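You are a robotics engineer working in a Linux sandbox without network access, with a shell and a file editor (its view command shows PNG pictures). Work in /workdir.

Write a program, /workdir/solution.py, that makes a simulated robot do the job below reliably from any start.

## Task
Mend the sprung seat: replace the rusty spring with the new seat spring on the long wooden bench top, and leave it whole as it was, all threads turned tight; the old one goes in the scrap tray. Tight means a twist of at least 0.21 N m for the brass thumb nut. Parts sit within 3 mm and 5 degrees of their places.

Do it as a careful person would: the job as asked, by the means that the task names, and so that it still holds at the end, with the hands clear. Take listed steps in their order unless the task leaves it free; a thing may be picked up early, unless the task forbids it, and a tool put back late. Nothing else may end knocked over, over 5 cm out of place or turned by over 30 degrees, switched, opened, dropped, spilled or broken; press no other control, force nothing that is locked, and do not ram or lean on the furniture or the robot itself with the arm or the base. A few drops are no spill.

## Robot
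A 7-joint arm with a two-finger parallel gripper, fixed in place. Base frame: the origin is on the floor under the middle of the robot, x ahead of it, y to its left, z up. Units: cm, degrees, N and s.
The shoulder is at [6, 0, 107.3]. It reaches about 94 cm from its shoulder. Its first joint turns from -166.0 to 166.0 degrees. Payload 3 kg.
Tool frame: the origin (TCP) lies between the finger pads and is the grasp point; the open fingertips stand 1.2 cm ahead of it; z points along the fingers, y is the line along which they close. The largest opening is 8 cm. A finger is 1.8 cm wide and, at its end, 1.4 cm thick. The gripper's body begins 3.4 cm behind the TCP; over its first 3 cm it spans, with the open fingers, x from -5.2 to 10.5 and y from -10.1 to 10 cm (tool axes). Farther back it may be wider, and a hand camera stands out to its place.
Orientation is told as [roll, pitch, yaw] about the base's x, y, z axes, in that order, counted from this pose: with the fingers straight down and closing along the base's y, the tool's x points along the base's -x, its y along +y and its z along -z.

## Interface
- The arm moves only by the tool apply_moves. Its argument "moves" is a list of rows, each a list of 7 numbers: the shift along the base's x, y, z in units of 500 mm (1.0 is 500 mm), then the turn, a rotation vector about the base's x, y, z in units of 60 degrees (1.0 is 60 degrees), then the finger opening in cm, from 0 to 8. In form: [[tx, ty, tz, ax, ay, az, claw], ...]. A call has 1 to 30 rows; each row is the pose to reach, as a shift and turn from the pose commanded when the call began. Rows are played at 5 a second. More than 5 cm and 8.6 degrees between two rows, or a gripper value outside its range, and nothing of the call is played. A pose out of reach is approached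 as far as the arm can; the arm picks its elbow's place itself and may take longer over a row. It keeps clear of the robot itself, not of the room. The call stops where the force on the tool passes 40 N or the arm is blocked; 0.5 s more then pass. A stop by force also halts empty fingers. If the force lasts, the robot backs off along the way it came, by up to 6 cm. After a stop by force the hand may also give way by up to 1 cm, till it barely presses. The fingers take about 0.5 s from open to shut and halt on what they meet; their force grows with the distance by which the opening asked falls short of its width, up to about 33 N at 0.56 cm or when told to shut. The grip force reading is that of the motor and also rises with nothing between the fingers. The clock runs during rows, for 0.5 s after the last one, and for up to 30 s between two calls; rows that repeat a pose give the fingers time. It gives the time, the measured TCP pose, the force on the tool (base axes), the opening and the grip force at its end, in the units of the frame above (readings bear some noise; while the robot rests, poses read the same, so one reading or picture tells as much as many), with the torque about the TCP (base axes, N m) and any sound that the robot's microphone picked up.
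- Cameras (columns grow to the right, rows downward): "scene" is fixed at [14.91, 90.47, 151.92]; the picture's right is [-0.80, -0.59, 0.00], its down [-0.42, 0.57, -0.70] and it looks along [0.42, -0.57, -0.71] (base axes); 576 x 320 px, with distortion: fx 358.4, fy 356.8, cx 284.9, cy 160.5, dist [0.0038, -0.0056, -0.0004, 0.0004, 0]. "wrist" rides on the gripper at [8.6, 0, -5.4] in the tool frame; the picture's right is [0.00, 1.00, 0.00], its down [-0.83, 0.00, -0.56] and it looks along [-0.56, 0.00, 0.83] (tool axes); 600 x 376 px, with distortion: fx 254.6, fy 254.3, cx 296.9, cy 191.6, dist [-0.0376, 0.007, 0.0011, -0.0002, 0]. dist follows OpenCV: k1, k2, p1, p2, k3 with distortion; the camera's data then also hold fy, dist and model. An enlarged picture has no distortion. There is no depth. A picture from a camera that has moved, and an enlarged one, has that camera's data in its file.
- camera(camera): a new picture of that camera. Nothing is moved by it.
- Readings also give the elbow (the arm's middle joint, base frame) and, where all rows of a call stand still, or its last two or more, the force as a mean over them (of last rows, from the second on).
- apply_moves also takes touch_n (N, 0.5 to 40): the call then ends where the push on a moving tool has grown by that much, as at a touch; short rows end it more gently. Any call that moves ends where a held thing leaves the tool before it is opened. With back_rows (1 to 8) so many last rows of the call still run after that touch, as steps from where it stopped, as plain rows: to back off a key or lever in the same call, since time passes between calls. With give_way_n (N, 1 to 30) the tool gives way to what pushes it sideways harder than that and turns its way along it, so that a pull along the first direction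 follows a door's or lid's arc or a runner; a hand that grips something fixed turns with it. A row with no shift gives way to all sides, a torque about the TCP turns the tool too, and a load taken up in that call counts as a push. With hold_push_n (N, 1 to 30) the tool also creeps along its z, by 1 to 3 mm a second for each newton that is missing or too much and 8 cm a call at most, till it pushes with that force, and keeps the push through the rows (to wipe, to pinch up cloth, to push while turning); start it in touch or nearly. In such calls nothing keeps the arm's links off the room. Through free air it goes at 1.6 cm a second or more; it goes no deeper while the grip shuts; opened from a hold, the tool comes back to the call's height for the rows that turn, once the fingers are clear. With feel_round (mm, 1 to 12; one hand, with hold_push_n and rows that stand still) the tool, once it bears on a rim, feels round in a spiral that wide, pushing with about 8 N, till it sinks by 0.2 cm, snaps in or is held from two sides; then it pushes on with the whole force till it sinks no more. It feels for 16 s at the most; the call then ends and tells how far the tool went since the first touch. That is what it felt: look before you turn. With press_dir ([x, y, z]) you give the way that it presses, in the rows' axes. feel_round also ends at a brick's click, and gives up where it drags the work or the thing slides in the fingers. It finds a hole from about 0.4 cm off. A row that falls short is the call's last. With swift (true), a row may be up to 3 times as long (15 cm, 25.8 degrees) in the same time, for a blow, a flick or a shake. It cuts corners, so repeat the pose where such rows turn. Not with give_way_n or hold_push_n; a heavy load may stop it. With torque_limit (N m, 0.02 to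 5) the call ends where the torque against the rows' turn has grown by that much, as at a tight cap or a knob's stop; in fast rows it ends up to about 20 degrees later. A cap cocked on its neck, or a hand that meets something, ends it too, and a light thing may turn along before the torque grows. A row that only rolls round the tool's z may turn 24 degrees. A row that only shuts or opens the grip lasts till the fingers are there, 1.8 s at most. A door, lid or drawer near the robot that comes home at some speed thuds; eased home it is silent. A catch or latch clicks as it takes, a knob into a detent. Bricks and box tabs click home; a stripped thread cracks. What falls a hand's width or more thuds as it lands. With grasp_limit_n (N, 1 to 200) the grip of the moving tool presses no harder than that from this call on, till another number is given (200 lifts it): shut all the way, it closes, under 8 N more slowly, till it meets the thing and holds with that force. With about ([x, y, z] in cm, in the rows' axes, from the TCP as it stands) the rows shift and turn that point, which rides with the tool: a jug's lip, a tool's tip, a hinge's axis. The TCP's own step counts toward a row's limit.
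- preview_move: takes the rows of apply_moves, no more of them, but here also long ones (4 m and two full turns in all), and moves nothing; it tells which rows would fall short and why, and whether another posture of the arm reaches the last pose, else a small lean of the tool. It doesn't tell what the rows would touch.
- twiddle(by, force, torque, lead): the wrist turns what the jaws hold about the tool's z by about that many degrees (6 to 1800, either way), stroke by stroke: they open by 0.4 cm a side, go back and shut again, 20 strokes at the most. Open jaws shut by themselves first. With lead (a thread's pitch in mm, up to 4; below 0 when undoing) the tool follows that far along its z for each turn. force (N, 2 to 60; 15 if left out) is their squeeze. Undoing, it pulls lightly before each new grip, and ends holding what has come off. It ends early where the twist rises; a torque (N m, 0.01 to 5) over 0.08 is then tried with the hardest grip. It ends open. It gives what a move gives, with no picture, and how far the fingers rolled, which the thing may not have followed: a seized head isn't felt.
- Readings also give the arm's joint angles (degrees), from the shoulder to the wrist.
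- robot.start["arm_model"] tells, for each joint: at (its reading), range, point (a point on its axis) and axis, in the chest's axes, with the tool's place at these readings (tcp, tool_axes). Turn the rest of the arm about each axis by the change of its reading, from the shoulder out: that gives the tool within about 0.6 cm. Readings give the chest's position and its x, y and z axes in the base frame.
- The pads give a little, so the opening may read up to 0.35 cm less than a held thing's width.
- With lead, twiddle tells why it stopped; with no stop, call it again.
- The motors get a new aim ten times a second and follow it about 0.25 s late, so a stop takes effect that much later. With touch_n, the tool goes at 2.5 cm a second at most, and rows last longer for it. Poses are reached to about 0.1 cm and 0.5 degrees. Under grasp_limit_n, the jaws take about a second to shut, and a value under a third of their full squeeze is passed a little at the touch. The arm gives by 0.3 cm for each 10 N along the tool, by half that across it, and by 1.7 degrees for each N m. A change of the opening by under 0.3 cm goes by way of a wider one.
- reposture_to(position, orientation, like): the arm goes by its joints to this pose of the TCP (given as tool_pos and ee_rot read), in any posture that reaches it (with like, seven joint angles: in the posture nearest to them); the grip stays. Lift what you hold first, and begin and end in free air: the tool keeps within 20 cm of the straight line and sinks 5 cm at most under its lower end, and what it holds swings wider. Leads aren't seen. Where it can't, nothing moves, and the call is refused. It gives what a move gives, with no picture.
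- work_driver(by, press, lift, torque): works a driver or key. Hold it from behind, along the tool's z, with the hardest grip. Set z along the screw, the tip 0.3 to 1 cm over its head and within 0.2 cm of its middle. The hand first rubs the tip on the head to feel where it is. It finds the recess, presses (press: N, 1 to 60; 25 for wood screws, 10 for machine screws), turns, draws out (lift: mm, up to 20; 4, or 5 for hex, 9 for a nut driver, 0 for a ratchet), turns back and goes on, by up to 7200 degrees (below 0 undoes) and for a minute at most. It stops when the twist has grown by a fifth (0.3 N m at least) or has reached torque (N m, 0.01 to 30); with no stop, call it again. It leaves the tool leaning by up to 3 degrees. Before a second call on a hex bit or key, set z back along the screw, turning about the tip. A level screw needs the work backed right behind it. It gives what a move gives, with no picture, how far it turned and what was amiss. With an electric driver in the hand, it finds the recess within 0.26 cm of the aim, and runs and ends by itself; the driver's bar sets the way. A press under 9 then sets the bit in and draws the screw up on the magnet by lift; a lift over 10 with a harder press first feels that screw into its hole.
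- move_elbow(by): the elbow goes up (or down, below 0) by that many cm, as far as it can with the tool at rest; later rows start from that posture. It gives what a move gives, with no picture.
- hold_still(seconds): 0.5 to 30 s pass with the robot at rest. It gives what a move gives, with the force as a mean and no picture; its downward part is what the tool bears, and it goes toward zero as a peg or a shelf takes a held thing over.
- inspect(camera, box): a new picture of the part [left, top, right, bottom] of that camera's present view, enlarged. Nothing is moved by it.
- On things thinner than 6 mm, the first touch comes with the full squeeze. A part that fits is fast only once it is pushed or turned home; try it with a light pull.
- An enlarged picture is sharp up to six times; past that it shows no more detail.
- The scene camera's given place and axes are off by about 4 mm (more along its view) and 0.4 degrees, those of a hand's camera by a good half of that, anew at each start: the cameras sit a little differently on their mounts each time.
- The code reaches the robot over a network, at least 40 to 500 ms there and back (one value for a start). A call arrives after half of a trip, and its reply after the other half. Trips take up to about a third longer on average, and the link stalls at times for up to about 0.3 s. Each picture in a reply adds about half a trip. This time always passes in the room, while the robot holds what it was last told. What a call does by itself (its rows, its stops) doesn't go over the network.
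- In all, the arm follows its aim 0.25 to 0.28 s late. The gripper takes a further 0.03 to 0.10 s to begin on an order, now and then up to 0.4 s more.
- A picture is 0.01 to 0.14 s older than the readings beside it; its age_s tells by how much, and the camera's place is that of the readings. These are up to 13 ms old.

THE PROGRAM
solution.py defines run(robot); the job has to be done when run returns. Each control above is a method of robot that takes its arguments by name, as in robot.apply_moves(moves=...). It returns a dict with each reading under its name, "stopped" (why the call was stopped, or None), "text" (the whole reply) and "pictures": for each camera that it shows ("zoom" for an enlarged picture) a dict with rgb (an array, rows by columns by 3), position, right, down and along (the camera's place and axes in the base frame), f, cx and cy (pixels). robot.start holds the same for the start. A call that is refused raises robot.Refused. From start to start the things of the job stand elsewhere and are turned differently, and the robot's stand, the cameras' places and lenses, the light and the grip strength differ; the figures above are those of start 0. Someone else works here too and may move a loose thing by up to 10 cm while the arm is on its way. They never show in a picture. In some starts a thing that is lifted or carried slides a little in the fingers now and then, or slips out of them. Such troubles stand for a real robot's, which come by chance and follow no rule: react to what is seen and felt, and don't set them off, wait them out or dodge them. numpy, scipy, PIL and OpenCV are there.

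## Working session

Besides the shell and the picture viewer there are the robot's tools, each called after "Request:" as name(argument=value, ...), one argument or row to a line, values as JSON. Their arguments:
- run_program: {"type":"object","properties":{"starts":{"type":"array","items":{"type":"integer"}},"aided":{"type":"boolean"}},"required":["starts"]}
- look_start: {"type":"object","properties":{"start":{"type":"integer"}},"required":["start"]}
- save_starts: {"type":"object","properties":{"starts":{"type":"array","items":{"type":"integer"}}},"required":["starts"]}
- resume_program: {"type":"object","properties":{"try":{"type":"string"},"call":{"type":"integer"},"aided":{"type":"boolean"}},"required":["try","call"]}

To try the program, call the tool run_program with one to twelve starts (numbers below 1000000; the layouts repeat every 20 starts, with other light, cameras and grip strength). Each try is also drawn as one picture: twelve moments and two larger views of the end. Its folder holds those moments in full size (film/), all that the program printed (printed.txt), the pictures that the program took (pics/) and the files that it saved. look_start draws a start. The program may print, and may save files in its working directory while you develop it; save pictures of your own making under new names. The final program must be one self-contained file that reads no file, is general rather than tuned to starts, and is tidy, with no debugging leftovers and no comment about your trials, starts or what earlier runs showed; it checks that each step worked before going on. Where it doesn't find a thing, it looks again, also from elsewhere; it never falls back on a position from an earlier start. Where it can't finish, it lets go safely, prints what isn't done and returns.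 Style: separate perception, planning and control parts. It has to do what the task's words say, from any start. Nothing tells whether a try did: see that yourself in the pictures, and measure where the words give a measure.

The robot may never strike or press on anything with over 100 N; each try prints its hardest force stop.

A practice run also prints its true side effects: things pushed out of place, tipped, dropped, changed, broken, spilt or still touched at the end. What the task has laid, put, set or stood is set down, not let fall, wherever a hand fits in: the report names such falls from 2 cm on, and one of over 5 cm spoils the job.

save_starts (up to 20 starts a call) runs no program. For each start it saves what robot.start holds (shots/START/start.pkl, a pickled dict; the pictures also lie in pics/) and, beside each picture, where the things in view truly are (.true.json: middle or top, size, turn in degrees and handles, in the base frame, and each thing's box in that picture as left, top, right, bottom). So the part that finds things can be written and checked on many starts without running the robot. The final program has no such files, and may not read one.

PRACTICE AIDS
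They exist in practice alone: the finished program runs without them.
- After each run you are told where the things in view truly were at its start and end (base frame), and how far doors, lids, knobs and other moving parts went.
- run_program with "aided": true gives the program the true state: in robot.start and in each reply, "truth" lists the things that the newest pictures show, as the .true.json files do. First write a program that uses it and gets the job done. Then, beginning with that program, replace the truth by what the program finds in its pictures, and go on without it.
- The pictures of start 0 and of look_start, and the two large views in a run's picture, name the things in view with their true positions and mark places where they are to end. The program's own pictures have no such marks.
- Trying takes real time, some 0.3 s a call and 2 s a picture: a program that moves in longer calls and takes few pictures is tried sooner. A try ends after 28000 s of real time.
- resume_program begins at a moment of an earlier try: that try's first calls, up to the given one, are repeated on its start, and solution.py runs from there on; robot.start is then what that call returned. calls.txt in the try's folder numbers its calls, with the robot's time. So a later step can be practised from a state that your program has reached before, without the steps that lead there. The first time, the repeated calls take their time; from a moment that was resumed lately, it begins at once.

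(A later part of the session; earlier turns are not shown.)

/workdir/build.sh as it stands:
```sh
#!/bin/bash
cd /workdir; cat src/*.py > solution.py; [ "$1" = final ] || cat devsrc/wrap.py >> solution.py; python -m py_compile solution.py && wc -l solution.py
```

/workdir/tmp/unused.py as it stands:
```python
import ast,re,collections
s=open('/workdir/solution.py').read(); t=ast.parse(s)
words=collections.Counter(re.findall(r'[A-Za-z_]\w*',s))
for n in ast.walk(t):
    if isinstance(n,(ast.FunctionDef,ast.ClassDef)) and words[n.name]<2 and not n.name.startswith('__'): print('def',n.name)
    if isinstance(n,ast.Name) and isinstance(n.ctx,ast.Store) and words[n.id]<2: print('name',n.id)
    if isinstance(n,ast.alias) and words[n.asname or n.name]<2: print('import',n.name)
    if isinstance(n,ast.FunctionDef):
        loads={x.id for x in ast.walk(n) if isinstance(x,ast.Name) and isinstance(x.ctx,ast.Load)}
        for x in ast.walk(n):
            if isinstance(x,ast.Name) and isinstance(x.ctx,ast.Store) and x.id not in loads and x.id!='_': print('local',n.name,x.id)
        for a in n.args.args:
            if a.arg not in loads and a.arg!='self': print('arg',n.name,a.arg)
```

```bash
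cd /workdir && ./build.sh final && awk 'length>120' solution.py | wc -l && python tmp/unused.py; sed -n 1,620p solution.py
```

```text
1711 solution.py
0
def run
"""Mend the sprung seat: nuts off, bar off, spring exchanged, bar on, nuts tight.

Lengths are in cm, angles in degrees, forces in N and twists in N m, all in the base frame.
"""
from contextlib import suppress
from copy import copy
from dataclasses import dataclass, replace
from itertools import combinations, product
from typing import Callable

import cv2
import numpy as np
from scipy import ndimage
from scipy.optimize import least_squares
from scipy.spatial.transform import Rotation

# ======================================================================================
# Geometry
# ======================================================================================

X, Y, Z = np.eye(3)


class Failure(Exception):
    """The job can't be finished."""


class Mishap(Failure):
    """A step went wrong, and may be tried again."""


def unit(v):
    return v / np.maximum(np.linalg.norm(v, axis=-1, keepdims=True), 1e-9)


def turn(rotvec):
    return Rotation.from_rotvec(rotvec, degrees=True).as_matrix()


def rotvec(matrix):
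    return Rotation.from_matrix(matrix).as_rotvec(degrees=True)


def angle(a, b):
    return float(np.degrees(np.arccos(np.clip(unit(a) @ unit(b), -1, 1))))


def swing(a, b):
    """The shortest turn that takes direction a to direction b."""
    axis = np.cross(a, b)
    if np.linalg.norm(axis) < 1e-6:
        axis = np.cross(a, X if abs(a[0]) < 0.9 else Y)
    return turn(unit(axis) * angle(a, b))


def heading(v):
    return float(np.degrees(np.arctan2(v[1], v[0])))


def wrap(degrees, about=0.0, period=360.0):
    return (degrees - about + period / 2) % period - period / 2 + about


def flat(v):
    return np.array([v[0], v[1], 0.0])


def at_height(p, z):
    return np.array([p[0], p[1], z])


def spacing(a, b):
    """Horizontal distance."""
    return float(np.hypot(a[0] - b[0], a[1] - b[1]))


class Pose:
    """A place and an orientation. Calling it takes points from its frame to the outer one."""

    def __init__(self, p=(0, 0, 0), R=np.eye(3)):
        self.p, self.R = np.array(p, float), np.array(R, float)

    def __call__(self, points):
        return np.asarray(points, float) @ self.R.T + self.p

    def __matmul__(self, inner):
        return Pose(self(inner.p), self.R @ inner.R)

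    def inverse(self):
        return Pose(-self.p @ self.R, self.R.T)

    def shifted(self, shift):
        return Pose(self.p + shift, self.R)

    def nudged(self, step, axes=np.eye(3)):
        """Shifted by step[:3] and turned about its origin by step[3:], both along the given axes."""
        return Pose(self.p + axes @ step[:3], turn(axes @ step[3:]) @ self.R)

    @property
    def axis(self):
        return self.R[:, 2]

    @property
    def tilt(self):
        return angle(self.axis, Z)

    @property
    def yaw(self):
        return heading(self.R[:, 0])


# ======================================================================================
# The parts: their sizes and colours, and the edges that each shows to an eye.
# A part's origin is the middle of its foot (the seat's: of its board's top), z is its axis,
# and x runs along the bar.
# ======================================================================================

STUD_X = 8.5            # the studs, from the middle of the seat
STUD_TOP = 7.15         # heights over the seat's board
BAR_LEVEL = 5.0
NUT_LEVEL = 5.5
BOSS_TOP = 1.2
BOARD_LEVEL = 5.6       # the board's top over the bench
THREAD_PITCH = 0.125
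THREAD_LENGTH = 0.75    # a loose nut rests on its stud this far over the bar
TRAY_FLOOR = 0.4

# Ranges of redness, blueness and lightness, as log ratios against the bench's wood.
ANY = (-9, 9)
WOOD = ((-0.135, 0.09), (-0.24, 0.3), ANY)
STEEL = ((-9, -0.125), (0.15, 9), ANY)
BLACK = ((-9, -0.125), (0.15, 9), (-9, 0.25))
RUST = ((0.045, 0.25), (0.05, 9), (-9, -0.1))
UNLIKE_CUSHION = ((-9, 0.13), ANY, ANY)
BRASS = ((-0.3, 0.5), (-9, -0.3), ANY)
YELLOW = ((-0.3, 0.15), (-9, -0.18), ANY)


def circle(radius, z, count=32):
    """Points and outward normals of a circle round the z axis."""
    a = (np.arange(count) + 0.5) * 2 * np.pi / count
    normals = np.stack([np.cos(a), np.sin(a), 0 * a], 1)
    return normals * radius + Z * z, normals


def rounded_box(half_x, half_y, radius, z, step=0.7):
    """Points and outward normals of a rectangle with round corners."""
    a, b = half_x - radius, half_y - radius
    sides = [((half_x, y), (1, 0)) for y in np.arange(step / 2, b, step)]
    sides += [((x, half_y), (0, 1)) for x in np.arange(step / 2, a, step)]
    sides += [((a + radius * np.cos(t), b + radius * np.sin(t)), (np.cos(t), np.sin(t)))
              for t in np.linspace(0, np.pi / 2, int(1.5 * radius / step) + 2)[1:-1]]
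    quarter = np.array(sides, float)
    whole = np.concatenate([quarter * s for s in ((1, 1), (-1, 1), (-1, -1), (1, -1))])
    points, normals = np.pad(whole, ((0, 0), (0, 0), (0, 1))).transpose(1, 0, 2)
    return points + Z * z, normals


def cylinder(radius, bottom, top, x=0.0):
    return np.concatenate([circle(radius, z, 16)[0] for z in (bottom, top)]) + X * x


def slab(half_x, half_y, radius, bottom, top):
    corner = cylinder(radius, bottom, top)
    return corner + np.sign(corner) * (half_x - radius, half_y - radius, 0)


def lattice(xs, ys, zs):
    return np.array([(x, y, z) for x in xs for y in ys for z in zs], float)


def rim(outline, eye=None, near=True):
    """An outline as an edge (points, tangents): whole, or its side near to or far from the eye."""
    points, normals = outline
    keep = slice(None)
    if eye is not None:
        facing = np.sum(unit(eye - points) * normals, 1)
        keep = facing > 0.05 if near else facing < -0.02
    return points[keep], np.cross(Z, normals[keep])


def flanks(radius, heights, eye):
    """The two lines along which a cylinder's side meets the background."""
    toward, away = unit(flat(eye)), max(np.linalg.norm(flat(eye)), 1.05 * radius)
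    along, across = radius ** 2 / away, radius * np.sqrt(1 - (radius / away) ** 2)
    points = np.array([toward * along + np.cross(Z, toward) * across * s + Z * z
                       for s in (-1, 1) for z in heights])
    return points, np.tile(Z, (len(points), 1))


def joined(*edges):
    return tuple(np.concatenate(column) for column in zip(*edges))


def placed(edges, offset, eye):
    points, tangents = edges(eye - offset)
    return points + offset, tangents


def nut_edges(eye):
    above, below = eye[2] > 1.8, eye[2] < 0.4
    edges = [rim(circle(1.5, 1.8, 40)) if above else rim(circle(1.53, 1.8, 40), eye),
             rim(circle(1.5, 0.4, 40)) if below else rim(circle(1.53, 0.4, 40), eye),
             flanks(1.58, (0.7, 1.1, 1.5), eye)]
    if angle(eye, Z) > 70:
        edges.append(rim(circle(0.98, 0.0), None if below else eye))
    if abs(angle(eye, Z) - 90) > 20:
        edges.append(rim(circle(0.44, 1.8 if above else 0.0, 20)))
    return joined(*edges)


def wire_ring(z, eye, outer, near):
    """The outer or inner contour of a spring's end ring, on the side near to or far from the eye."""
    points, normals = circle(1.5, z, 48)
    tangents, sight = np.cross(Z, normals), unit(eye - points)
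    outward = unit(np.cross(tangents, sight)) * np.sign(eye[2] - z)
    facing = np.sum(sight * normals, 1)
    keep = (facing > -0.1 if outer else facing > -0.3) if near else facing < 0.1
    return (points + outward * (0.32 if outer else -0.32))[keep], tangents[keep]


def spring_edges(eye):
    face, back = (4.66, 0.34) if eye[2] > 2.5 else (0.34, 4.66)
    return joined(wire_ring(face, eye, outer=True, near=False), wire_ring(face, eye, outer=False, near=True),
                  wire_ring(back, eye, outer=True, near=True), flanks(1.82, np.linspace(0.7, 4.3, 10), eye))


def bar_outline(eye):
    face, back = (0.5, 0.0) if eye[2] > 0.25 else (0.0, 0.5)
    edges = [rim(rounded_box(11.8, 2.18, 0.05, face, 0.5), eye, near=False),
             rim(rounded_box(11.8, 2.18, 0.05, back, 0.5), eye)]
    if eye[2] > 5:
        edges += [rim(circle(1.23, 3.2)), rim(circle(1.66, 3.1), eye, near=False)]
    elif angle(eye, Z) < 110:
        edges += [rim(circle(1.66, 3.2), eye), flanks(1.66, np.linspace(1.5, 3.0, 5), eye)]
    return joined(*edges)


def bar_edges(eye):
    holes = [placed(lambda _: rim(circle(0.46, 0.5 * (eye[2] > 0), 16)), X * x, eye)
             for x in (-STUD_X, STUD_X) if abs(angle(eye, Z) - 90) > 25]
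    return joined(bar_outline(eye), *holes)


def board_edges(eye):
    return joined(rim(rounded_box(15, 10, 4.25, 0.0), eye, near=False),
                  rim(rounded_box(15, 10, 4.25, -0.85), eye))


def whole_seat_edges(eye):
    nuts = [placed(nut_edges, np.array([x, 0, NUT_LEVEL]), eye) for x in (-STUD_X, STUD_X)]
    return joined(board_edges(eye), placed(bar_outline, Z * BAR_LEVEL, eye), *nuts)


def tray_edges(eye):
    return joined(rim(rounded_box(6.48, 5.48, 1.0, 2.5), eye, near=False), rim(rounded_box(6.28, 5.28, 0.8, 2.5), eye),
                  rim(rounded_box(6.42, 5.42, 1.0, 0.0, 1.4), eye))


def endwise(held):
    """Whether a thing, at a pose in the tool frame, is held by its ends."""
    return abs(held.axis[1]) > 0.7


@dataclass(frozen=True, eq=False)
class Kind:
    name: str
    colour: tuple
    edges: Callable
    body: np.ndarray        # corner points of the convex shape that has the colour
    blocks: tuple = ()      # the convex blocks that it is built of, where the body isn't all
    period: int = 0         # the turn about z after which it looks the same; 0 if it is round
    rests: tuple = ((0, 0),)  # the tilts about x at which it rests, each with the range from which it falls there
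    reversible: bool = False  # whether it is the same upside down
    width: float = 0.0      # between the pads, across its axis
    holds: tuple = ()       # where on its axis the TCP may be, the usual place first
    blur: float = 0.2       # how far off the camera may place it in the hand
    framed: float = 1.0     # the share of its outline at which another colour begins
    fringe: float = 0.0     # how far in from its outline it mirrors the bench

    @property
    def middle(self):
        return (self.body.min(0) + self.body.max(0)) / 2

    @property
    def grip(self):
        return self.holds[0]

    @property
    def length(self):
        return np.ptp(self.body[:, 0])

    @property
    def solids(self):
        return self.blocks or (self.body,)

    @property
    def bulk(self):
        """Points that fill the box round its body."""
        return lattice(*(np.linspace(low, high, int((high - low) / 1.2) + 2)
                         for low, high in zip(self.body.min(0), self.body.max(0))))

    def width_in(self, held):
        """Its width between the pads, at a pose in the tool frame."""
        return np.ptp(self.body[:, 2]) if endwise(held) else self.width

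    def depth(self, attitude):
        """How far it reaches under its origin, in one attitude or in each of many."""
        return -np.min(attitude[..., 2, :] @ np.concatenate(self.solids).T, -1)


BOARD = slab(15, 10, 4.25, -0.85, 0)
PLATE = lattice((-11.8, -4, 4, 11.8), (-2.2, 2.2), (0, 0.5))
TRAY_WALLS = [lattice((-6.5, 6.5), (5.2 * s, 5.5 * s), (0, 2.5)) for s in (-1, 1)] + \
             [lattice((6.2 * s, 6.5 * s), (-5.5, 5.5), (0, 2.5)) for s in (-1, 1)]
SEAT_POSTS = [cylinder(radius, 0, top, x) for radius, top in ((1.85, BAR_LEVEL), (0.4, STUD_TOP))
              for x in (-STUD_X, STUD_X)]

NUT = Kind("brass thumb nut", BRASS, nut_edges, np.concatenate([cylinder(1.57, 0.4, 1.8), circle(1.0, 0, 16)[0]]),
           rests=((0, 50), (90, 18), (180, 30)), width=3.15, holds=(1.5, 0.9, 0.3), blur=0.5)
NEW_SPRING = Kind("new seat spring", STEEL, spring_edges, cylinder(1.85, 0, 5),
                  rests=((0, 18), (90, 25)), reversible=True, width=3.65, holds=(4.3, 3.5, 2.5), blur=0.5, fringe=0.5)
RUSTY_SPRING = replace(NEW_SPRING, name="rusty spring", colour=RUST, fringe=0.0)
BAR = Kind("mounting bar", BLACK, bar_edges, PLATE, (PLATE, cylinder(1.65, 0, 3.2)), 180,
           rests=((0, 60), (101, 10)), width=3.3, holds=(2.1, 2.5))
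TRAY = Kind("scrap tray", YELLOW, tray_edges, slab(6.5, 5.5, 1.0, 0, 2.5),
            (slab(6.5, 5.5, 1.0, 0, TRAY_FLOOR), *TRAY_WALLS), 180)
SEAT = Kind("sprung seat", UNLIKE_CUSHION, board_edges, BOARD,
            (BOARD, slab(16.5, 11.5, 5.5, -BOARD_LEVEL, -0.9), cylinder(1.0, 0, BOSS_TOP), *SEAT_POSTS), 180,
            framed=0.5)


@dataclass(eq=False)
class Thing:
    kind: Kind
    pose: Pose
    fallen: bool = False    # it fell since it was last seen, and may lie any way up

    @property
    def middle(self):
        return self.pose(self.kind.middle)


# ======================================================================================
# Perception
# ======================================================================================

def camera_pose(picture):
    axes = np.stack([picture[k] for k in ("right", "down", "along")], 1)
    return Pose(picture["position"], Rotation.from_matrix(axes).as_matrix())


class View:
    """One picture of the hand camera, with its camera model."""

    def __init__(self, picture, tool, opening, mount, wood=None):
        self.picture, self.tool = picture, tool
        self.rgb = cv2.GaussianBlur(picture["rgb"].astype(np.float32), (0, 0), 0.7)
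        red, green, blue = np.log(self.rgb + 4).transpose(2, 0, 1)
        self.tint = np.stack([red - green, blue - green, green], -1)
        self.wood = np.median(self.tint[::4, ::4], (0, 1)) if wood is None else wood
        self.camera = tool @ mount
        self.clear = np.ones(self.rgb.shape[:2], np.float32)
        for piece in finger_pieces(opening):
            self.hide(tool(piece))

    def hide(self, points):
        """Leaves out the part of the picture that a convex block covers."""
        cv2.fillConvexPoly(self.clear, cv2.convexHull(self.project(points).round().astype(np.int32)), 0)

    def without(self, blocks):
        view = copy(self)
        view.clear = self.clear.copy()
        for block in blocks:
            view.hide(block)
        return view

    def mask(self, colour):
        """How much each pixel has a colour, from 0 to 1."""
        low, high = np.array(colour).T + self.wood
        depth = np.minimum(self.tint - low, high - self.tint) / (0.05, 0.1, 0.3)
        return np.clip(depth + 0.5, 0, 1).prod(-1).astype(np.float32)

    def patches(self, colour):
        """The same with narrow gaps filled, such as those between a spring's coils."""
        return cv2.morphologyEx(self.mask(colour), cv2.MORPH_CLOSE, np.ones((5, 5)))

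    def rays(self, pixels):
        """The directions in which pixels look."""
        lens = self.picture
        matrix = np.array([[lens["f"], 0, lens["cx"]], [0, lens.get("fy", lens["f"]), lens["cy"]], [0, 0, 1]])
        plane = cv2.undistortPoints(pixels[:, None], matrix, np.array(lens.get("dist", np.zeros(5))))[:, 0]
        return np.pad(plane, ((0, 0), (0, 1)), constant_values=1) @ self.camera.R.T

    def project(self, points):
        """Pixel coordinates of points; those far outside the view land far outside the picture."""
        v = (np.asarray(points, float) - self.camera.p) @ self.camera.R
        depth = np.maximum(v[..., 2], 1e-3)
        x, y = np.clip(v[..., 0] / depth, -2, 2), np.clip(v[..., 1] / depth, -2, 2)
        k1, k2, p1, p2, k3 = self.picture.get("dist", np.zeros(5))
        r2 = np.minimum(x * x + y * y, 2.5)
        gain = 1 + r2 * (k1 + r2 * (k2 + r2 * k3))
        u = x * gain + 2 * p1 * x * y + p2 * (r2 + 2 * x * x)
        w = y * gain + p1 * (r2 + 2 * y * y) + 2 * p2 * x * y
        f = self.picture["f"]
        return np.stack([self.picture["cx"] + f * u, self.picture["cy"] + self.picture.get("fy", f) * w], -1)

    def sample(self, image, pixels):
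        """Values of a picture-sized image at pixel coordinates, zero outside."""
        grid = pixels.reshape(-1, 2).astype(np.float32)
        rows = np.pad(grid, ((0, -len(grid) % 1000 or 1000 * (len(grid) == 0)), (0, 0))).reshape(-1, 1000, 2)
        values = cv2.remap(image, rows, None, cv2.INTER_LINEAR)
        return values.reshape(-1, *image.shape[2:])[:len(grid)].reshape(*pixels.shape[:-1], *image.shape[2:])

    def sees(self, pixels):
        """Whether pixels lie in the picture and beside the fingers."""
        return self.sample(self.clear, pixels) > 0.99

    def trace(self, edges, pose, span):
        """Looks across each of a model's edges, up to span pixels, for an edge in the picture.

        Gives the model's points that are in view, their normals in the picture, the pixels
        found and a weight from 0 to 1 for each.
        """
        points, tangents = edges(pose.inverse()(self.camera.p))
        pixels = self.project(pose(points))
        along = unit(self.project(pose(points + 0.02 * tangents)) - pixels)
        normals = along[:, ::-1] * (1, -1)
        steps = np.arange(-span - 1.5, span + 1.51, 0.5)
        lines = pixels[:, None] + steps[None, :, None] * normals[:, None]
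        seen = self.sees(lines[:, [0, len(steps) // 2, -1]]).all(1)
        points, normals, along, pixels, lines = (a[seen] for a in (points, normals, along, pixels, lines))
        profile = sum(self.sample(self.rgb, lines + s * along[:, None]) for s in (-1, 0, 1)) / 3
        slope = np.linalg.norm(profile[:, 4:] - profile[:, :-4], axis=2)
        contrast = slope / (profile[:, 2:-2].mean(2) + 25)
        inner = slope[:, 1:-1]
        peaks = (inner >= slope[:, :-2]) & (inner > slope[:, 2:])
        merit = peaks * np.tanh(contrast[:, 1:-1] / 0.35) * np.exp(-0.5 * (steps[3:-3] / span) ** 2)
        best, row = merit.argmax(1), np.arange(len(points))
        before, at, after = (slope[row, best + k] for k in range(3))
        offset = steps[3:-3][best] + 0.25 * (before - after) / np.minimum(before - 2 * at + after, -1e-6)
        weight = peaks[row, best] * np.clip((contrast[row, best + 1] - 0.05) / 0.2, 0, 1)
        return points, normals, pixels + np.clip(offset, -span, span)[:, None] * normals, weight

    def misses(self, traced, pose):
        """How far, in weighted pixels, each traced edge lies from the model at a pose."""
        points, normals, found, weight = traced
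        return np.sum((self.project(pose(points)) - found) * normals, 1) * weight

    def support(self, edges, pose, within=1.2):
        """The share of a model's edges in view that the picture bears out, and their number.

        Edges count by how well they fix the model in the direction in which it is worst fixed.
        """
        points, normals, found, weight = self.trace(edges, pose, 2 * within)
        hits = weight * (np.abs(np.sum((self.project(pose(points)) - found) * normals, 1)) < within)
        say = (normals @ circle(1, 0, 24)[1][:12, :2].T) ** 2
        return float(np.min((hits @ say + 5 * hits.sum() / max(len(hits), 1)) / (say.sum(0) + 5))), len(points)


def robust(misses, scale):
    """Residuals whose squares level off for outliers."""
    return misses / np.sqrt(1 + (misses / scale) ** 2) / 0.5


def fit_pose(views, edges, pose, freedom, axes=np.eye(3), spans=(6, 4, 2.5, 1.5)):
    """Moves a model onto the edges in the pictures. freedom: how far each of six ways may go."""
    freedom, step = np.array(freedom, float), np.zeros(6)
    for span in spans:
        traced = [view.trace(edges, pose.nudged(step * freedom, axes), span) for view in views]

        def residuals(s):
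            moved = pose.nudged(s * freedom, axes)
            return np.concatenate([s] + [robust(v.misses(t, moved), span / 2.5) for v, t in zip(views, traced)])
        step = least_squares(residuals, step, max_nfev=8).x
    return pose.nudged(step * freedom, axes)


def fit_mount(views, mount, edges, pose, height=None, spans=(7, 5, 3, 2, 1.5, 1.5)):
    """Finds how the hand camera truly sits on its mount, with the pose of a level model whose height may be known."""
    freedom = np.array([0.25] * 3 + [0.3] * 3 + [2, 2, 2 * (height is None), 0, 0, 5])
    step = np.zeros(12)
    if height is not None:
        step[2], pose = (pose.p[2] - height) / freedom[2], Pose(at_height(pose.p, height), pose.R)

    def apply(s):
        for view in views:
            view.camera = view.tool @ mount.nudged(s[:6] * freedom[:6])
        return pose.nudged(s[6:] * freedom[6:])
    for span in spans:
        moved = apply(step)
        traced = [view.trace(edges, moved, span) for view in views]

        def residuals(s):
            moved = apply(s)
            return np.concatenate([s] + [robust(v.misses(t, moved), span / 2.5) for v, t in zip(views, traced)])
        step = least_squares(residuals, step, max_nfev=8).x
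    return mount.nudged(step[:6] * freedom[:6]), apply(step)


def finger_pieces(opening):
    """Corner points, in the tool frame, of the convex pieces of the fingers that the camera sees."""
    sections = ((1.25, 0.95, 0.0, 1.5), (-1.3, 1.0, 0.0, 1.6), (-4.5, 1.9, 1.6, 5.2))
    rings = [lattice((-half, half), (opening / 2 + inner, opening / 2 + outer), (z,))
             for z, half, inner, outer in sections]
    return [np.concatenate(pair) * (1, side, 1) for side in (-1, 1) for pair in zip(rings, rings[1:])]


def outline_match(view, mask, kind, attitudes, spots, margin=0.3):
    """For a thing at each of many spots: how far its colour ends at its outline, up to 1."""
    attitudes = np.broadcast_to(attitudes, (len(spots), 3, 3))
    body = kind.body @ attitudes.transpose(0, 2, 1)
    sight = unit(spots + attitudes @ kind.middle - view.camera.p)
    across = unit(np.cross(sight, view.camera.R[:, 1]))[:, None]
    up = np.cross(sight[:, None], across)
    a = np.linspace(0, 2 * np.pi, 20, endpoint=False)[None, :, None]
    outermost = np.argmax((np.cos(a) * across + np.sin(a) * up) @ body.transpose(0, 2, 1), 2)
    corners = spots[:, None] + np.take_along_axis(body, outermost[..., None], 1)
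    normals = np.cos(a + np.pi / 20) * across + np.sin(a + np.pi / 20) * up
    margin += 0.01 * kind.length
    sides = np.roll(corners, -1, 1) - corners
    lengths = np.linalg.norm(np.cross(sides, sight[:, None]), axis=2)
    contrast, seen = 0, 0
    for share in (1 / 6, 1 / 2, 5 / 6):
        points = corners + share * sides
        inner, outer = (view.project(points + way * normals) for way in (-margin - kind.fringe, margin))
        weight = lengths * view.sees(inner) * view.sees(outer)
        contrast = contrast + np.sum(weight * (view.sample(mask, inner) - view.sample(mask, outer)), 1)
        seen = seen + weight.sum(1)
    return contrast / np.maximum(seen, 0.7 * 3 * lengths.sum(1))


def colour_match(view, mask, kind, attitude, spots):
    """As outline_match, but a bar on its side mirrors the bench: only its tube and its upper edge are black."""
    if kind is not BAR or attitude[2, 2] > 0.3:
        return outline_match(view, mask, kind, attitude, spots)

    def share(image, xs, y, zs):
        points = lattice(xs, (y * np.sign(attitude[2, 1]),), zs) @ attitude.T
        return view.sample(image, view.project(spots[:, None] + points)).mean(1)
    ridge = share(cv2.dilate(mask, np.ones((7, 7))), np.linspace(-11, 11, 12), 2.2, (0.25,))
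    tube, beside = share(mask, (-0.8, 0, 0.8), 1.4, (1.4, 2.4)), share(mask, (-9, -6, -3, 3, 6, 9), 1.4, (2.4,))
    return ridge * (tube - beside)


def backing(views, edges, pose):
    """The share of a model's edges that the pictures bear out."""
    shares, counts = np.array([view.support(edges, pose) for view in views]).T
    return float(shares @ counts / max(counts.sum(), 0.4 * len(edges(Z * 30)[0])))


def likeness(views, kind, pose):
    """How well the pictures show a thing at a pose, by colour and by edges, up to 1."""
    colour = [colour_match(view, view.patches(kind.colour), kind, pose.R, pose.p[None])[0] for view in views]
    return float(np.sqrt(max(0, *colour) / kind.framed * backing(views, kind.edges, pose)))


def refine(views, kind, pose, spans=(6, 4, 2.5, 1.5)):
    """Fits a thing that rests on a level surface. One close view from low down doesn't fix its distance."""
    yaw = 8 if kind.period or 30 < pose.tilt < 150 else 0
    sight = pose(kind.middle) - views[0].camera.p
    low = len(views) == 1 and np.linalg.norm(sight) < 16 and angle(sight, -Z) > 62
    freedom = (0.05, 0.6, 0.2, 0, 0, yaw) if low else (0.6, 0.6, 0, 0, 0, yaw)
    return fit_pose(views, kind.edges, pose, freedom, turn(Z * heading(sight)), spans)


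def snap(view, kind, pose):
    """Moves a roughly placed thing onto the edges in a picture."""
    steps = np.arange(-12, 13) / 8 if kind.period else np.arange(-8, 9) / 12
    shifts, best = lattice(steps, steps, (0,)), []
    for yaw in range(-4, 5) if kind.period else range(-12, 13, 4) if 30 < pose.tilt < 150 else (0,):
        turned = Pose(pose(kind.middle), turn(Z * yaw) @ pose.R) @ Pose(-kind.middle)
        match = edge_match(view, kind.edges, turned, shifts)
        best.append((match.max(), turned.shifted(shifts[match.argmax()])))
    return max(best, key=lambda entry: entry[0])[1]


def attitudes(kind, fallen):
    """The ways in which a thing may rest."""
    return [turn(Z * yaw) @ turn(X * tilt) for tilt, _ in kind.rests if fallen or not tilt
            for yaw in range(0, 360 if tilt else 180, 5 if kind.period else 20 if tilt == 90 else 360)]


def upended(kind, pose):
    return pose @ Pose(2 * kind.middle, turn(X * 180))


def nearest_twin(kind, pose, last):
    """Of a pose and the one that looks the same end for end, that which is turned least from the last."""
    return max(pose, pose @ Pose(R=turn(Z * kind.period)), key=lambda twin: twin.R[:, 0] @ last.R[:, 0])


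def resting(kind, pose, ground):
    """The pose into which a thing falls on level ground."""
    tilt, _ = min(kind.rests, key=lambda rest: abs(rest[0] - pose.tilt) / rest[1])
    attitude = turn(unit(np.cross(Z, pose.axis)) * (tilt - pose.tilt)) @ pose.R
    middle = pose(kind.middle)
    return Pose(at_height(middle - attitude @ kind.middle, ground(middle) + kind.depth(attitude)), attitude)


def search(view, kind, ground, near, radius, fallen=False):
    """Poses, the likeliest first, at which a picture may show a thing resting on the ground."""
    mask, steps = view.patches(kind.colour), np.arange(-radius, radius, 0.35 + 0.02 * kind.length)
    cells = np.stack(np.meshgrid(steps, steps, [0.0]), -1).reshape(-1, 3)
    cells = cells[np.linalg.norm(cells, axis=1) < radius] + flat(near)
    cells[:, 2] = ground(cells)
    probes = kind.body[::len(kind.body) // 10] - kind.middle
    probes -= 0.5 * unit(probes)
    found, widened = [], cv2.dilate(mask, np.ones((7, 7)))
    for attitude in attitudes(kind, fallen):
        spots = cells - flat(attitude @ kind.middle) + Z * kind.depth(attitude)
        inside = view.project(spots[:, None] + (probes + kind.middle) @ attitude.T)
        spots = spots[view.sample(widened, inside).mean(1) > 0.35]
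        if len(spots):
            match = colour_match(view, mask, kind, attitude, spots)
            found += [(match[i], Pose(spots[i], attitude)) for i in np.argsort(-match)[:40] if match[i] > 0.25]
    poses = []
    for _, pose in sorted(found, key=lambda entry: -entry[0]):
        alike = [other for other in poses if spacing(pose(kind.middle), other(kind.middle)) < 2.0]
        if len(poses) < 8 and all(angle(pose.axis, other.axis) > 30 for other in alike):
```

```bash
cd /workdir && sed -n 620,1130p solution.py
```

```text
        if len(poses) < 8 and all(angle(pose.axis, other.axis) > 30 for other in alike):
            poses.append(pose)
    return [refine([view], kind, snap(view, kind, pose)) for pose in poses]


def tumbled(views, kind, near):
    """Poses, any way up and at any height, in which a thing near a place fits its colour in several views."""
    random, masks = np.random.default_rng(0), [view.patches(kind.colour) for view in views]
    turns = Rotation.from_quat(random.normal(size=(6000, 4))).as_matrix()
    middles = near + random.normal(size=(6000, 3)) * (1.5 + 0.05 * kind.length)
    crosswise = 60 / kind.length ** 0.7     # a long thing is turned in smaller steps across its length
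    for keep, stride in zip((150, 100, 70, 50, 35, 25, 18, 12, 12), 1.5 * 0.72 ** np.arange(9)):
        softened = [cv2.GaussianBlur(mask, (0, 0), 6 * stride) for mask in masks]
        match = sum(outline_match(view, mask, kind, turns, middles - turns @ kind.middle, max(0.5 * stride, 0.2))
                    for view, mask in zip(views, softened)).reshape(-1, 20)
        best = (20 * np.arange(len(match)) + match.argmax(1))[np.argsort(-match.max(1))[:keep]]
        poses = [Pose(middles[i] - turns[i] @ kind.middle, turns[i]) for i in best]
        jitter = random.normal(size=(20 * keep, 6)) * stride * (np.arange(20 * keep)[:, None] % 20 > 0)
        middles = np.repeat(middles[best], 20, 0) + 0.6 * jitter[:, :3]
        turns = np.repeat(turns[best], 20, 0) @ turn(jitter[:, 3:] * (20, crosswise, crosswise))
    distinct = [pose for i, pose in enumerate(poses) if not any(
        8 > min(angle(pose.axis, other.axis), angle(pose.axis, -other.axis)) and
        np.linalg.norm(pose(kind.middle) - other(kind.middle)) < 0.5 for other in poses[:i])][:5]
    twins = [twin for pose in distinct for twin in (pose, upended(kind, pose)) if twin.tilt < sum(kind.rests[-1])]
    return [fit_pose(views, kind.edges, twin, (0.5, 0.5, 0.5, 8, 8, 8)) for twin in twins]


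def spot_seat(view):
    """The whole seat, from two brass nuts at the studs' distance with the cushion round them."""
    _, _, stats, centres = cv2.connectedComponentsWithStats((view.mask(BRASS) > 0.5).astype(np.uint8))
    blobs = [i for i in np.argsort(-stats[:, cv2.CC_STAT_AREA])[:25] if i and stats[i, cv2.CC_STAT_AREA] > 20]
    if len(blobs) < 2:
        return None
    board, guesses = view.mask(SEAT.colour), []
    for a, b in combinations([ray / -ray[2] for ray in view.rays(centres[blobs]) if ray[2] < -0.2], 2):
        depth = 2 * STUD_X / np.linalg.norm(a - b)
        pose = Pose(view.camera.p + depth * (a + b) / 2 - Z * (NUT_LEVEL + 1), turn(Z * heading(a - b)))
        if 10 < depth < 70:
            guesses.append((outline_match(view, board, SEAT, pose.R, pose.p[None])[0], pose))
    for match, pose in sorted(guesses, key=lambda entry: -entry[0])[:3]:
        pose = fit_pose([view], whole_seat_edges, pose, (1, 1, 1, 0, 0, 3))
        if match > 0.2 and backing([view], whole_seat_edges, pose) > 0.5:
            return pose
    return None


def edge_match(view, edges, pose, shifts):
    """For a model at each of many shifts: how strong the picture's edges are along its own."""
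    points, tangents = edges(pose.inverse()(view.camera.p))
    along = unit(view.project(pose(points + 0.02 * tangents)) - view.project(pose(points)))
    pixels, across = view.project(pose(points) + shifts[:, None]), 1.5 * along[:, ::-1] * (1, -1)
    a, b = view.sample(view.rgb, pixels + across), view.sample(view.rgb, pixels - across)
    contrast = np.linalg.norm(a - b, axis=2) / ((a + b).mean(2) / 2 + 25)
    seen = view.sees(pixels + across) & view.sees(pixels - across)
    return np.sum(np.tanh(contrast / 0.35) * seen, 1) / np.maximum(seen.sum(1), 0.6 * len(points))


def see_in_hand(view, kind, expected, tilts=()):
    """A held thing's pose in the tool frame and how well the picture backs it.

    It can only move between the pads. At each of the tilts it is also sought well away from
    where it was; a slide straight down counts as the likeliest.
    """
    tool, before = view.tool, view.tool @ expected

    def oddness(shifts, degrees):
        return 0.1 * np.linalg.norm(shifts * (1, 1, 0), axis=-1) + 0.1 * np.maximum(shifts[..., 2], 0) + degrees / 120
    shifts = lattice(np.arange(-1.6, 1.7, 0.1), (0,), np.arange(-1.0, 2.3, 0.1)) @ tool.R.T
    seeds = [before]
    for degrees in tilts:
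        pose = tool @ Pose(R=turn(Y * degrees)) @ expected
        match = edge_match(view, kind.edges, pose, shifts) - oddness(shifts, 0) / 2
        seeds += [pose.shifted(shifts[np.argmax(match)])]
    freedom = (0.4, 0.05, 0.4, 0.5, 3, 3 if kind.period else 0.5)
    fits = [fit_pose([view], kind.edges, seed, freedom, tool.R, (5, 3, 2, 2)) for seed in seeds]
    shares = np.array([view.support(kind.edges, fit, 1.6)[0] for fit in fits])
    odd = [oddness(fit(Z * kind.grip) - before(Z * kind.grip), angle(fit.axis, before.axis)) for fit in fits]
    best = np.argmax(shares - odd)
    return tool.inverse() @ fits[best], float(shares[best])


def slide(view, kind, first, last):
    """The move between two sightings in the hand: straight down, if that explains them."""
    middle, up = first(kind.middle), Z @ view.tool.R
    sight = unit(middle - view.tool.inverse()(view.camera.p))
    across = up - sight * (up @ sight)
    drop = Pose(up * (across @ (last(kind.middle) - middle)) / (across @ across + 0.02))
    if np.linalg.norm(last(kind.body) - drop(first(kind.body)), axis=1).max() < kind.blur:
        return drop
    return last @ first.inverse()


class Terrain:
    """The height of whatever stands round the seat, on a grid."""

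    CELL, SPAN = 0.5, 70
    LEVELS = (30, 22, 16, 12, 9, 7, 5.5, 4, 3, 2, 1, 0)

    def __init__(self, centre, bench):
        steps = np.arange(-self.SPAN, self.SPAN, self.CELL)
        self.bench = bench
        self.cells = np.stack(np.meshgrid(steps, steps, [0.0], indexing="ij"), -1)[:, :, 0] + at_height(centre, bench)
        self.clutter = np.full(self.cells.shape[:2], float(self.LEVELS[0]), np.float32)
        self.seen = np.zeros(self.clutter.shape, bool)

    def carve(self, view):
        """Wherever the camera sees bare wood, the space in front of it is empty."""
        around = cv2.medianBlur(view.rgb.astype(np.uint8), 21).astype(np.float32)
        plain = np.abs(view.rgb - around).max(2) < 0.17 * around.max(2) + 3
        wood = cv2.erode((view.mask(WOOD) > 0.5) * plain * view.clear, np.ones((5, 5)))
        _, labels, stats, _ = cv2.connectedComponentsWithStats(wood.astype(np.uint8))
        wood *= stats[labels, cv2.CC_STAT_AREA] > 0.03 * wood.size
        for level in self.LEVELS:
            pixels = view.project(self.cells + Z * level)
            self.clutter[(view.sample(wood, pixels) > 0.5) & (self.clutter > level)] = level
        self.seen |= view.sees(pixels)

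    def index(self, points):
        steps = np.rint((np.asarray(points)[..., :2] - self.cells[0, 0, :2]) / self.CELL)
        return np.clip(steps, 0, len(self.cells) - 1).astype(np.int32)

    def stamp(self, thing):
        """A thing's heights over the bench."""
        heights = np.zeros_like(self.clutter)
        for points in sorted(map(thing.pose, thing.kind.solids), key=lambda block: block[:, 2].max()):
            cv2.fillConvexPoly(heights, cv2.convexHull(self.index(points)[:, ::-1].copy()),
                               points[:, 2].max() - self.bench)
        return heights

    def explain(self, thing):
        """Takes a known thing out of the clutter."""
        self.clutter[ndimage.distance_transform_edt(self.stamp(thing) <= 0) < 2.0 / self.CELL] = 0

    def heaps(self):
        """The clutter's heights; where its top wasn't seen, it is taken to rise steeply."""
        inside = cv2.distanceTransform(np.uint8(self.clutter * self.seen > 0), cv2.DIST_L2, 3) * self.CELL
        return np.minimum(self.clutter * self.seen, 2 + 4 * inside)

    def ground(self, things, margin=0.0, overlook=0.0):
        """A function that gives the height under points: all widened by a margin, the clutter lower by overlook."""
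        heights = np.max([self.heaps() - overlook] + [self.stamp(thing) for thing in things], 0)
        size = 2 * int(round(margin / self.CELL)) + 1
        heights = self.bench + cv2.dilate(heights, cv2.getStructuringElement(cv2.MORPH_ELLIPSE, (size, size)))
        return lambda points: heights[tuple(np.moveaxis(self.index(points), -1, 0))]

    def room(self, things):
        """A function that gives how far points lie from anything but bare bench."""
        bare = np.max([self.clutter] + [self.stamp(thing) for thing in things], 0) <= 0
        distances = ndimage.distance_transform_edt(bare) * self.CELL
        return lambda points: distances[tuple(np.moveaxis(self.index(points), -1, 0))]


# ======================================================================================
# Planning
# ======================================================================================

SHOULDER = np.array([6.0, 0.0, 107.3])
UPPER_ARM, FOREARM = 32.66, 39.27   # from the elbow to the shoulder and to the middle of the wrist
UPPER_BEND, FORE_BEND = 14.6, 12.1  # between these lines and the axes of the third and fifth joint
WRIST_BACK, WRIST_ASIDE = 20.7, 8.8  # from the TCP to the middle of the wrist
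JOINT_RANGE = np.array([(-140, -80, -90, 38, -70, -8, -192), (140, 90, 90, 170, 70, 160, 102)])
NEAREST = 24.0                      # the TCP keeps this far from the shoulder's column
ROLL_RANGE = (-100.0, 190.0)        # the upright tool's yaw, counted from the arm's bearing
FINGERS_DOWN = np.diag([-1.0, 1.0, -1.0])
FINGERTIP = 1.2                     # ahead of the TCP
APPROACH = 5.0                      # the hand comes in and draws back this far along its fingers
OPEN_BY = 1.8                       # the jaws open this much wider than a thing
END_GRIP_RISE = 0.5                 # a thing is taken by its ends this far over its bore


def bearing(point):
    return heading(point - SHOULDER)


def stance(tool):
    """A tool pose as x, y, z, its lean about x and y, and its yaw within the wrist's range."""
    lean = swing(-Z, tool.axis)
    yaw = heading((lean.T @ tool.R @ FINGERS_DOWN)[:, 0])
    return np.array([*tool.p, *rotvec(lean)[:2], wrap(yaw, bearing(tool.p) + np.mean(ROLL_RANGE))])


def tool_pose(values):
    return Pose(values[:3], turn([*values[3:5], 0]) @ turn(Z * values[5]) @ FINGERS_DOWN)


def aimed(place, yaw, lean=0.0):
    """A tool pose with the fingers leaning away from the robot."""
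    return tool_pose([*place, *(turn(Z * bearing(place)) @ Y * -lean)[:2], yaw])


def posture(places, turns):
    """The joint angles that give tool places and orientations with the elbow up, and the middle of the wrist."""
    def between(a, b, axis):
        return np.arctan2(np.sum(np.cross(a, b) * axis, -1), np.sum(a * b, -1))

    def corner(side, other, reach):
        return np.arccos(np.clip((side ** 2 + reach ** 2 - other ** 2) / (2 * side * reach), -1, 1))
    axis, fore = turns[..., 2], (places - SHOULDER) * (1, 1, 0)
    for _ in range(4):
        hinge = unit(np.cross(fore, axis))
        hinge *= np.sign(np.sum(hinge * np.cross(Z, places - SHOULDER), -1, keepdims=True))
        aside = np.cross(axis, hinge)
        way = places - WRIST_BACK * axis - WRIST_ASIDE * aside - SHOULDER
        reach, outward = np.linalg.norm(way, axis=-1), unit(way * (1, 1, 0))
        rise = np.arcsin(way[..., 2] / reach)
        upper = rise + corner(UPPER_ARM, FOREARM, reach) + np.radians(UPPER_BEND)
        lower = rise - corner(FOREARM, UPPER_ARM, reach) - np.radians(FORE_BEND)
        fore = outward * np.cos(lower)[..., None] + Z * np.sin(lower)[..., None]
    roll = wrap(between(aside, -turns[..., 0], axis), -np.pi / 4, 2 * np.pi)
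    angles = [between(X, outward, Z), np.pi / 2 - upper, 0 * rise, upper - lower,
              between(np.cross(Z, outward), hinge, fore), between(fore, axis, hinge), roll]
    return np.degrees(np.stack(angles, -1)), way + SHOULDER


def slack(places, turns):
    """How far within the arm's easy reach tool places and orientations lie; below 0 outside it.

    A leaning tool keeps well out of line with the forearm, where the wrist would flip over.
    """
    joints = posture(places, turns)[0]
    joints[..., 5] -= np.minimum(np.degrees(np.arccos(np.clip(-turns[..., 2, 2], -1, 1))), 28)
    return np.minimum(np.minimum(joints - JOINT_RANGE[0], JOINT_RANGE[1] - joints).min(-1),
                      np.linalg.norm((places - SHOULDER)[..., :2], axis=-1) - NEAREST)


def awkwardness(tool):
    """A cost for holding the tool at a pose; infinite where the arm can't."""
    values, spare = stance(tool), slack(tool.p, tool.R)
    if spare < 0:
        return np.inf
    return abs(values[5]) / 45 + np.linalg.norm(values[3:5]) / 2.5 + max(0.0, 12 - spare) / 4


def hand_points(opening):
    """Points on the underside of the hand, in the tool frame."""
    sections = ((0.9, 0, 1.2), (0.9, 1.4, 1.2), (1.0, 1.7, -1.3), (1.3, 2.6, -2.1), (1.5, 3.5, -2.9))
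    fingers = [lattice((-half, half), (side * (opening / 2 + out),), (z,))
               for side in (-1, 1) for half, out, z in sections]
    body = [lattice((-half, 0, half), np.linspace(-10.2, 10.2, 14), (z,)) for half, z in ((2.4, -3.4), (3.3, -6.4))]
    boxes = [lattice(xs, (-2.4, 0, 2.4), (z,))
             for xs, z in (((-5.2, -3.8), -3.9), ((5, 7, 9, 10.5), -4.2), ((-5.5, 12), -7))]
    return np.concatenate([*fingers, *body, *boxes, lattice((-4, 4), np.linspace(-10, 10, 7), (-10,))])


def headroom(ground, tool, opening):
    """How far the hand and the wrist stay over the ground, at a pose and on the way in to it."""
    wrist = posture(tool.p, tool.R)[1] + lattice((-6, -2, 2, 6), (-6, -2, 2, 6), (-7,))
    points = np.concatenate([tool(hand_points(opening)), wrist])
    points = points - np.linspace(0, APPROACH, 5)[:, None, None] * tool.axis
    return float(np.min(points[..., 2] - ground(points)))


def viewpoint(ground, mount, target, distance, side=0.0, lean=0.0):
    """A tool pose from which the camera looks at a target, or None."""
    for farther, more_lean in product((0, 4, 9, 15), (0, 15, -15, 30, -30, -45)):
        R = aimed(target, bearing(target) + side, lean + more_lean).R
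        tool = Pose(target - R @ (mount.p + (distance + farther) * mount.axis), R)
        tool = tool.shifted(Z * max(0.0, 3 - headroom(ground, tool, 8)))
        if awkwardness(tool) < np.inf:
            return tool
    return None


def route(ground, start, goal, points, clearance, load=None):
    """Stances from over start to over goal that keep points clear of the ground.

    With a load (its points in the tool frame), the way stays low and over level ground.
    """
    first, last = stance(start), stance(goal)
    share = np.linspace(0, 1, 41)
    line = first + share[:, None] * (last - first)
    turns = np.array([tool_pose(values).R for values in line])
    points = points if load is None else np.concatenate([points, load])
    offsets = np.einsum("nij,mj->nmi", turns, points)
    middle, detours = (first[:2] + last[:2]) / 2, np.arange(-24, 25, 4 if load is not None else 12)
    best = (np.inf, None)
    for via in middle + lattice(detours, detours, (0,))[:, :2]:
        corners = np.array([first[:2], via, last[:2]])
        marks = np.cumsum([0, *np.linalg.norm(np.diff(corners, axis=0), axis=1) + 1e-6])
        way, path = share * marks[-1], line.copy()
        path[:, 0], path[:, 1] = (np.interp(way, marks, column) for column in corners.T)
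        under = ground(path[:, None, :3] + offsets)
        need = np.max(under - offsets[..., 2], 1) + clearance
        heights = np.max(need - 1.5 * np.maximum(np.abs(way[:, None] - way) - 1.2, 0), 1)
        path[:, 2] = np.maximum(heights, line[:, 2]) if load is None else heights
        cost = marks[-1] + np.abs(np.diff([first[2], *path[:, 2], last[2]])).sum()
        if load is not None:
            under = under[:, -len(load):]
            drop = path[:, 2] + offsets[:, -len(load):, 2].min(1) - under.min(1)
            cost += marks[-1] * np.mean(0.5 * drop + 3 * (np.ptp(under, axis=1) > 0.6))
        cost += 100 * max(0, -slack(path[:, :3], turns).min())
        if cost < best[0]:
            best = (cost, path)
    return best[1]


def tipping(kind, held, most=51):
    """How a held thing is best let go on level ground, the hand leaning by at most so much: a cost and its attitude.

    What is let go tipped falls to the nearest of its rests. The more upright that one is, the better.
    """
    tilts, hand = np.arange(-180, 180, 2), held.inverse()
    turns = turn(unit(flat(held.R[0 if endwise(held) else 1])) * tilts[:, None])
    room = np.min(turns[:, 2] @ hand(hand_points(kind.width_in(held) + OPEN_BY)).T, 1) + kind.depth(turns)
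    lean = np.degrees(np.arccos(np.clip(-turns[:, 2] @ hand.axis, -1, 1)))
    costs = np.full(len(tilts), np.inf)
    for rest, span in kind.rests:
        off = abs(abs(tilts) - rest) / span
        fits = (off <= 1) & (room > 0.15) & (lean < most)
        costs[fits] = (rest + 20 * off ** 2 + np.maximum(lean - 25, 0) ** 2 / 60)[fits]
    return costs.min(), turns[costs.argmin()]


def pinches(thing):
    """The lines along which the jaws may close on a thing: its pose, a place, a direction and a cost for each.

    A round thing that lies may also be taken by its ends, for which the hand needs room the other way.
    """
    kind, lying, lines = thing.kind, thing.pose.tilt > 20, []
    poses = [thing.pose, upended(kind, thing.pose)] if lying and kind.reversible else [thing.pose]
    holds = kind.holds[1:] if lying else kind.holds[:1]
    for pose, spin, hold in product(poses, range(0, 360, 90 if kind.period else 10), holds):
        closing = (pose.R if kind.period else swing(Z, pose.axis)) @ turn(Z * spin) @ X
        lines.append((pose, pose(Z * hold), closing, 10 if kind.period and spin % 180 else 0))
    if lying and not kind.period:
        lines += [(thing.pose, thing.middle + Z * END_GRIP_RISE, way * thing.pose.axis, 10) for way in (-1, 1)]
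    return [line for line in lines if abs(line[2][2]) < 0.45]


def grips(thing, ground):
    """Ways to grip a thing, the best first: the tool's pose and the thing's pose in the tool frame.

    Of a thing that lies, those come first from which it can be set down the most upright.
    """
    kind, ways = thing.kind, []
    for (pose, place, closing, cost), lean, back in product(pinches(thing), range(-48, 49, 6), (0, 0.3, 0.6)):
        along = turn(closing * lean) @ unit(closing * closing[2] - Z)
        tool = Pose(place - back * along, np.stack([np.cross(closing, along), closing, along], 1))
        held = tool.inverse() @ pose
        room = headroom(ground, tool, kind.width_in(held) + OPEN_BY)
        if room > 0.2:
            cost += awkwardness(tool) + 10 * back - 6 * min(room, 0.3 * kind.grip)
            cost += 2 * tipping(kind, held)[0] if thing.pose.tilt > 20 else angle(-along, pose.axis) / 2
            ways.append((cost, tool, held))
    return [(tool, held) for cost, tool, held in sorted(ways, key=lambda way: way[0]) if cost < np.inf]


def placing(kind, held, goal, ground, now):
    """The best tool pose that puts a held thing at a goal, or None.

    A round thing may be turned any way about the vertical, the bar end for end only if need be.
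    """
    middle, ways = goal(kind.middle), []
    for spin in range(0, 360, kind.period or 10):
        tool = Pose(middle, turn(Z * spin)) @ goal.shifted(-middle) @ held.inverse()
        cost = awkwardness(tool) + abs(stance(tool)[5] - stance(now)[5]) / 90 + 12 * (0 < spin == kind.period)
        if cost < np.inf and headroom(ground, tool, kind.width_in(held) + OPEN_BY) > 0.05:
            ways.append((cost, tool))
    return min(ways, key=lambda way: way[0])[1] if ways else None


def parking_spots(kind, room, bench, now, seat):
    """Poses on the bare bench, the best first: roomy, in easy reach and near."""
    steps = np.arange(-46, 47, 2.0)
    cells = lattice(steps, steps, (0,)) + at_height(seat.p, bench)
    away = np.linalg.norm((cells - SHOULDER)[:, :2], axis=1)
    costs = (np.linalg.norm(cells - at_height(now.p, bench), axis=1) + 0.5 * np.linalg.norm(cells - seat.p, axis=1)
             + 3 * np.maximum(38 - away, 0) + 3 * np.maximum(away - 68, 0))
    spots = []
    for yaw in (0, 25, -25, 50, -50, 90) if kind.period else (0,):
        attitude = turn(Z * (seat.yaw + yaw))
        free = room(cells[:, None] + kind.bulk[kind.bulk[:, 2] == 0] @ attitude.T).min(1)
        total = costs + abs(yaw) / 8 - 2.5 * np.minimum(free, 5)
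        spots += [(total[i], Pose(cells[i], attitude)) for i in np.flatnonzero(free > 2.5)]
    return [pose for _, pose in sorted(spots, key=lambda spot: spot[0])[:400]]


def parking(kind, held, spots, ground, now):
    """The first of the spots that leaves room to set a thing down and to grip it afresh, with the tool's pose."""
    def roomy(spot):
        fresh = [aimed(spot(Z * kind.grip), spot.yaw + 90 + yaw) for yaw in ((0,) if kind.period else (0, -40, 40))]
        return all(awkwardness(tool) < 3 and headroom(ground, tool, kind.width + OPEN_BY) > 0.25 for tool in fresh)

    def hopeful(tool, spot, cost):
        rested = resting(kind, tool @ held, lambda _: spot.p[2])
        return rested.tilt < 10 or any(tipping(kind, then)[0] < cost - 40
                                       for _, then in grips(Thing(kind, rested), ground)[:1])
    spots = sorted(spots, key=roomy, reverse=True)
    for most in (51, 36, 18):
        cost, attitude = tipping(kind, held, most)
        for spot in spots[:20] + spots[20::15] if cost < np.inf else ():
            goal = spot @ Pose(Z * kind.depth(attitude) - flat(attitude @ kind.middle), attitude)
            tool = placing(kind, held, goal, ground, now)
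            if tool is not None and hopeful(tool, spot, cost):
                return goal, tool
    raise Mishap("there is no room to set it down")


# ======================================================================================
# Control
# ======================================================================================

BRISK, STEADY, SLOW, CREEP = 3.5, 1.4, 0.5, 0.2     # cm a row
TURN_PACE = 7.5                                     # degrees a row
BRUSH, TOUCH, TUG = 4.0, 6.0, 12.0                  # the forces at which moves stop


class Arm:
    """Moves the tool and the fingers, and notices when a move or a grip goes wrong."""

    def __init__(self, robot):
        self.robot, self.reading = robot, robot.start
        self.aim = self.tool
        self.claw = min(self.opening, 8.0)
        self.gripped = None         # the width of what the fingers hold
        self.stopped = ""           # what stopped the last rows

    @property
    def tool(self):
        turned = Rotation.from_euler("xyz", self.reading["ee_rot"], degrees=True).as_matrix()
        return Pose(self.reading["tool_pos"], turned @ FINGERS_DOWN)

    @property
    def opening(self):
        return self.reading["opening"]

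    @property
    def twist(self):
        return self.reading["ft_torque"][2]

    def picture(self):
        return self.robot.camera(camera="wrist")["pictures"]["wrist"]

    def play(self, steps, **options):
        """Plays rows given as shifts and turns from the aim. Tells whether they ran to their end."""
        rows = [[*map(float, step / (50, 50, 50, 60, 60, 60)), float(self.claw)] for step in steps]
        self.reading = self.robot.apply_moves(moves=rows, **options)
        self.aim = self.aim.nudged(steps[-1])
        astray = np.linalg.norm(self.tool.p - self.aim.p) > 0.8 or \
            np.linalg.norm(rotvec(self.tool.R @ self.aim.R.T)) > 4
        self.stopped = self.reading["stopped"] or ""
        if self.stopped or astray or "hold_push_n" in options:
            self.aim = self.tool
        if "left the tool" in self.stopped:
            self.rest()
        self.check_hold()
        return not (self.stopped or astray)

    def raise_elbow(self):
        """The elbow sinks sideways as the arm goes about, which takes poses out of its reach."""
        if abs(self.reading["joint angles"][2]) > 38:
            self.reading = self.robot.move_elbow(by=20)

    def rest(self):
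        self.reading = self.robot.hold_still(seconds=1.0)
        self.check_hold()

    def check_hold(self):
        if self.gripped and self.opening < self.gripped - 0.7:
            self.gripped = None
            raise Mishap("it slipped out of the fingers")

    def follow(self, stances, pace, **options):
        """Goes through stances at an even pace. Tells whether it got to the last without meeting anything."""
        path = np.array([stance(self.aim), *stances])
        legs = np.diff(path, axis=0)
        turns = np.linalg.norm(legs[:, 3:5], axis=1) + np.abs(legs[:, 5])
        marks = np.cumsum([0, *np.maximum(np.linalg.norm(legs[:, :3], axis=1) / pace, turns / TURN_PACE) + 1e-6])
        times = [*np.linspace(0, marks[-1], int(marks[-1]) + 2)[1:], marks[-1]]
        poses = [tool_pose([np.interp(t, marks, column) for column in path.T]) for t in times]
        for first in range(0, len(poses), 23):
            steps = [np.append(pose.p - self.aim.p, rotvec(pose.R @ self.aim.R.T)) for pose in poses[first:first + 23]]
            if pace > SLOW:
                self.raise_elbow()
            if not self.play(steps, **options):
                if not self.stopped:
                    raise Mishap("the arm doesn't reach there")
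                return False
        return True

    def travel(self, stances, pace):
        if not self.follow(stances, pace):
            raise Mishap("the arm met something")

    def move(self, tool, pace):
        self.travel([stance(tool)], pace)

    def settle(self, tool):
        """Moves to a pose nearby, and takes out the error that is left."""
        self.move(tool, SLOW)
        for _ in range(2):
            error = tool.p - self.tool.p
            if spacing(error, 0 * error) > 0.05:
                self.move(self.aim.shifted(error), SLOW)

    def feel_to(self, tool, pace, touch=TOUCH):
        """Moves towards a pose till it gets there (True) or, twice running, meets something."""
        while not self.follow([stance(tool)], pace, touch_n=touch):
            met = self.tool.p
            if self.follow([stance(tool)], min(pace, CREEP), touch_n=touch):
                break
            if np.linalg.norm(self.tool.p - met) < 0.25:
                return False
        return True

    def feel_for_hole(self):
        """Presses lightly and circles till what is held sinks."""
        self.play([np.zeros(6)] * 10, hold_push_n=5, feel_round=3, press_dir=[0, 0, -1])

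    def roll(self, degrees, place, pace, **options):
        """Turns the tool about its own axis, anticlockwise seen from above, while the TCP goes to a place."""
```

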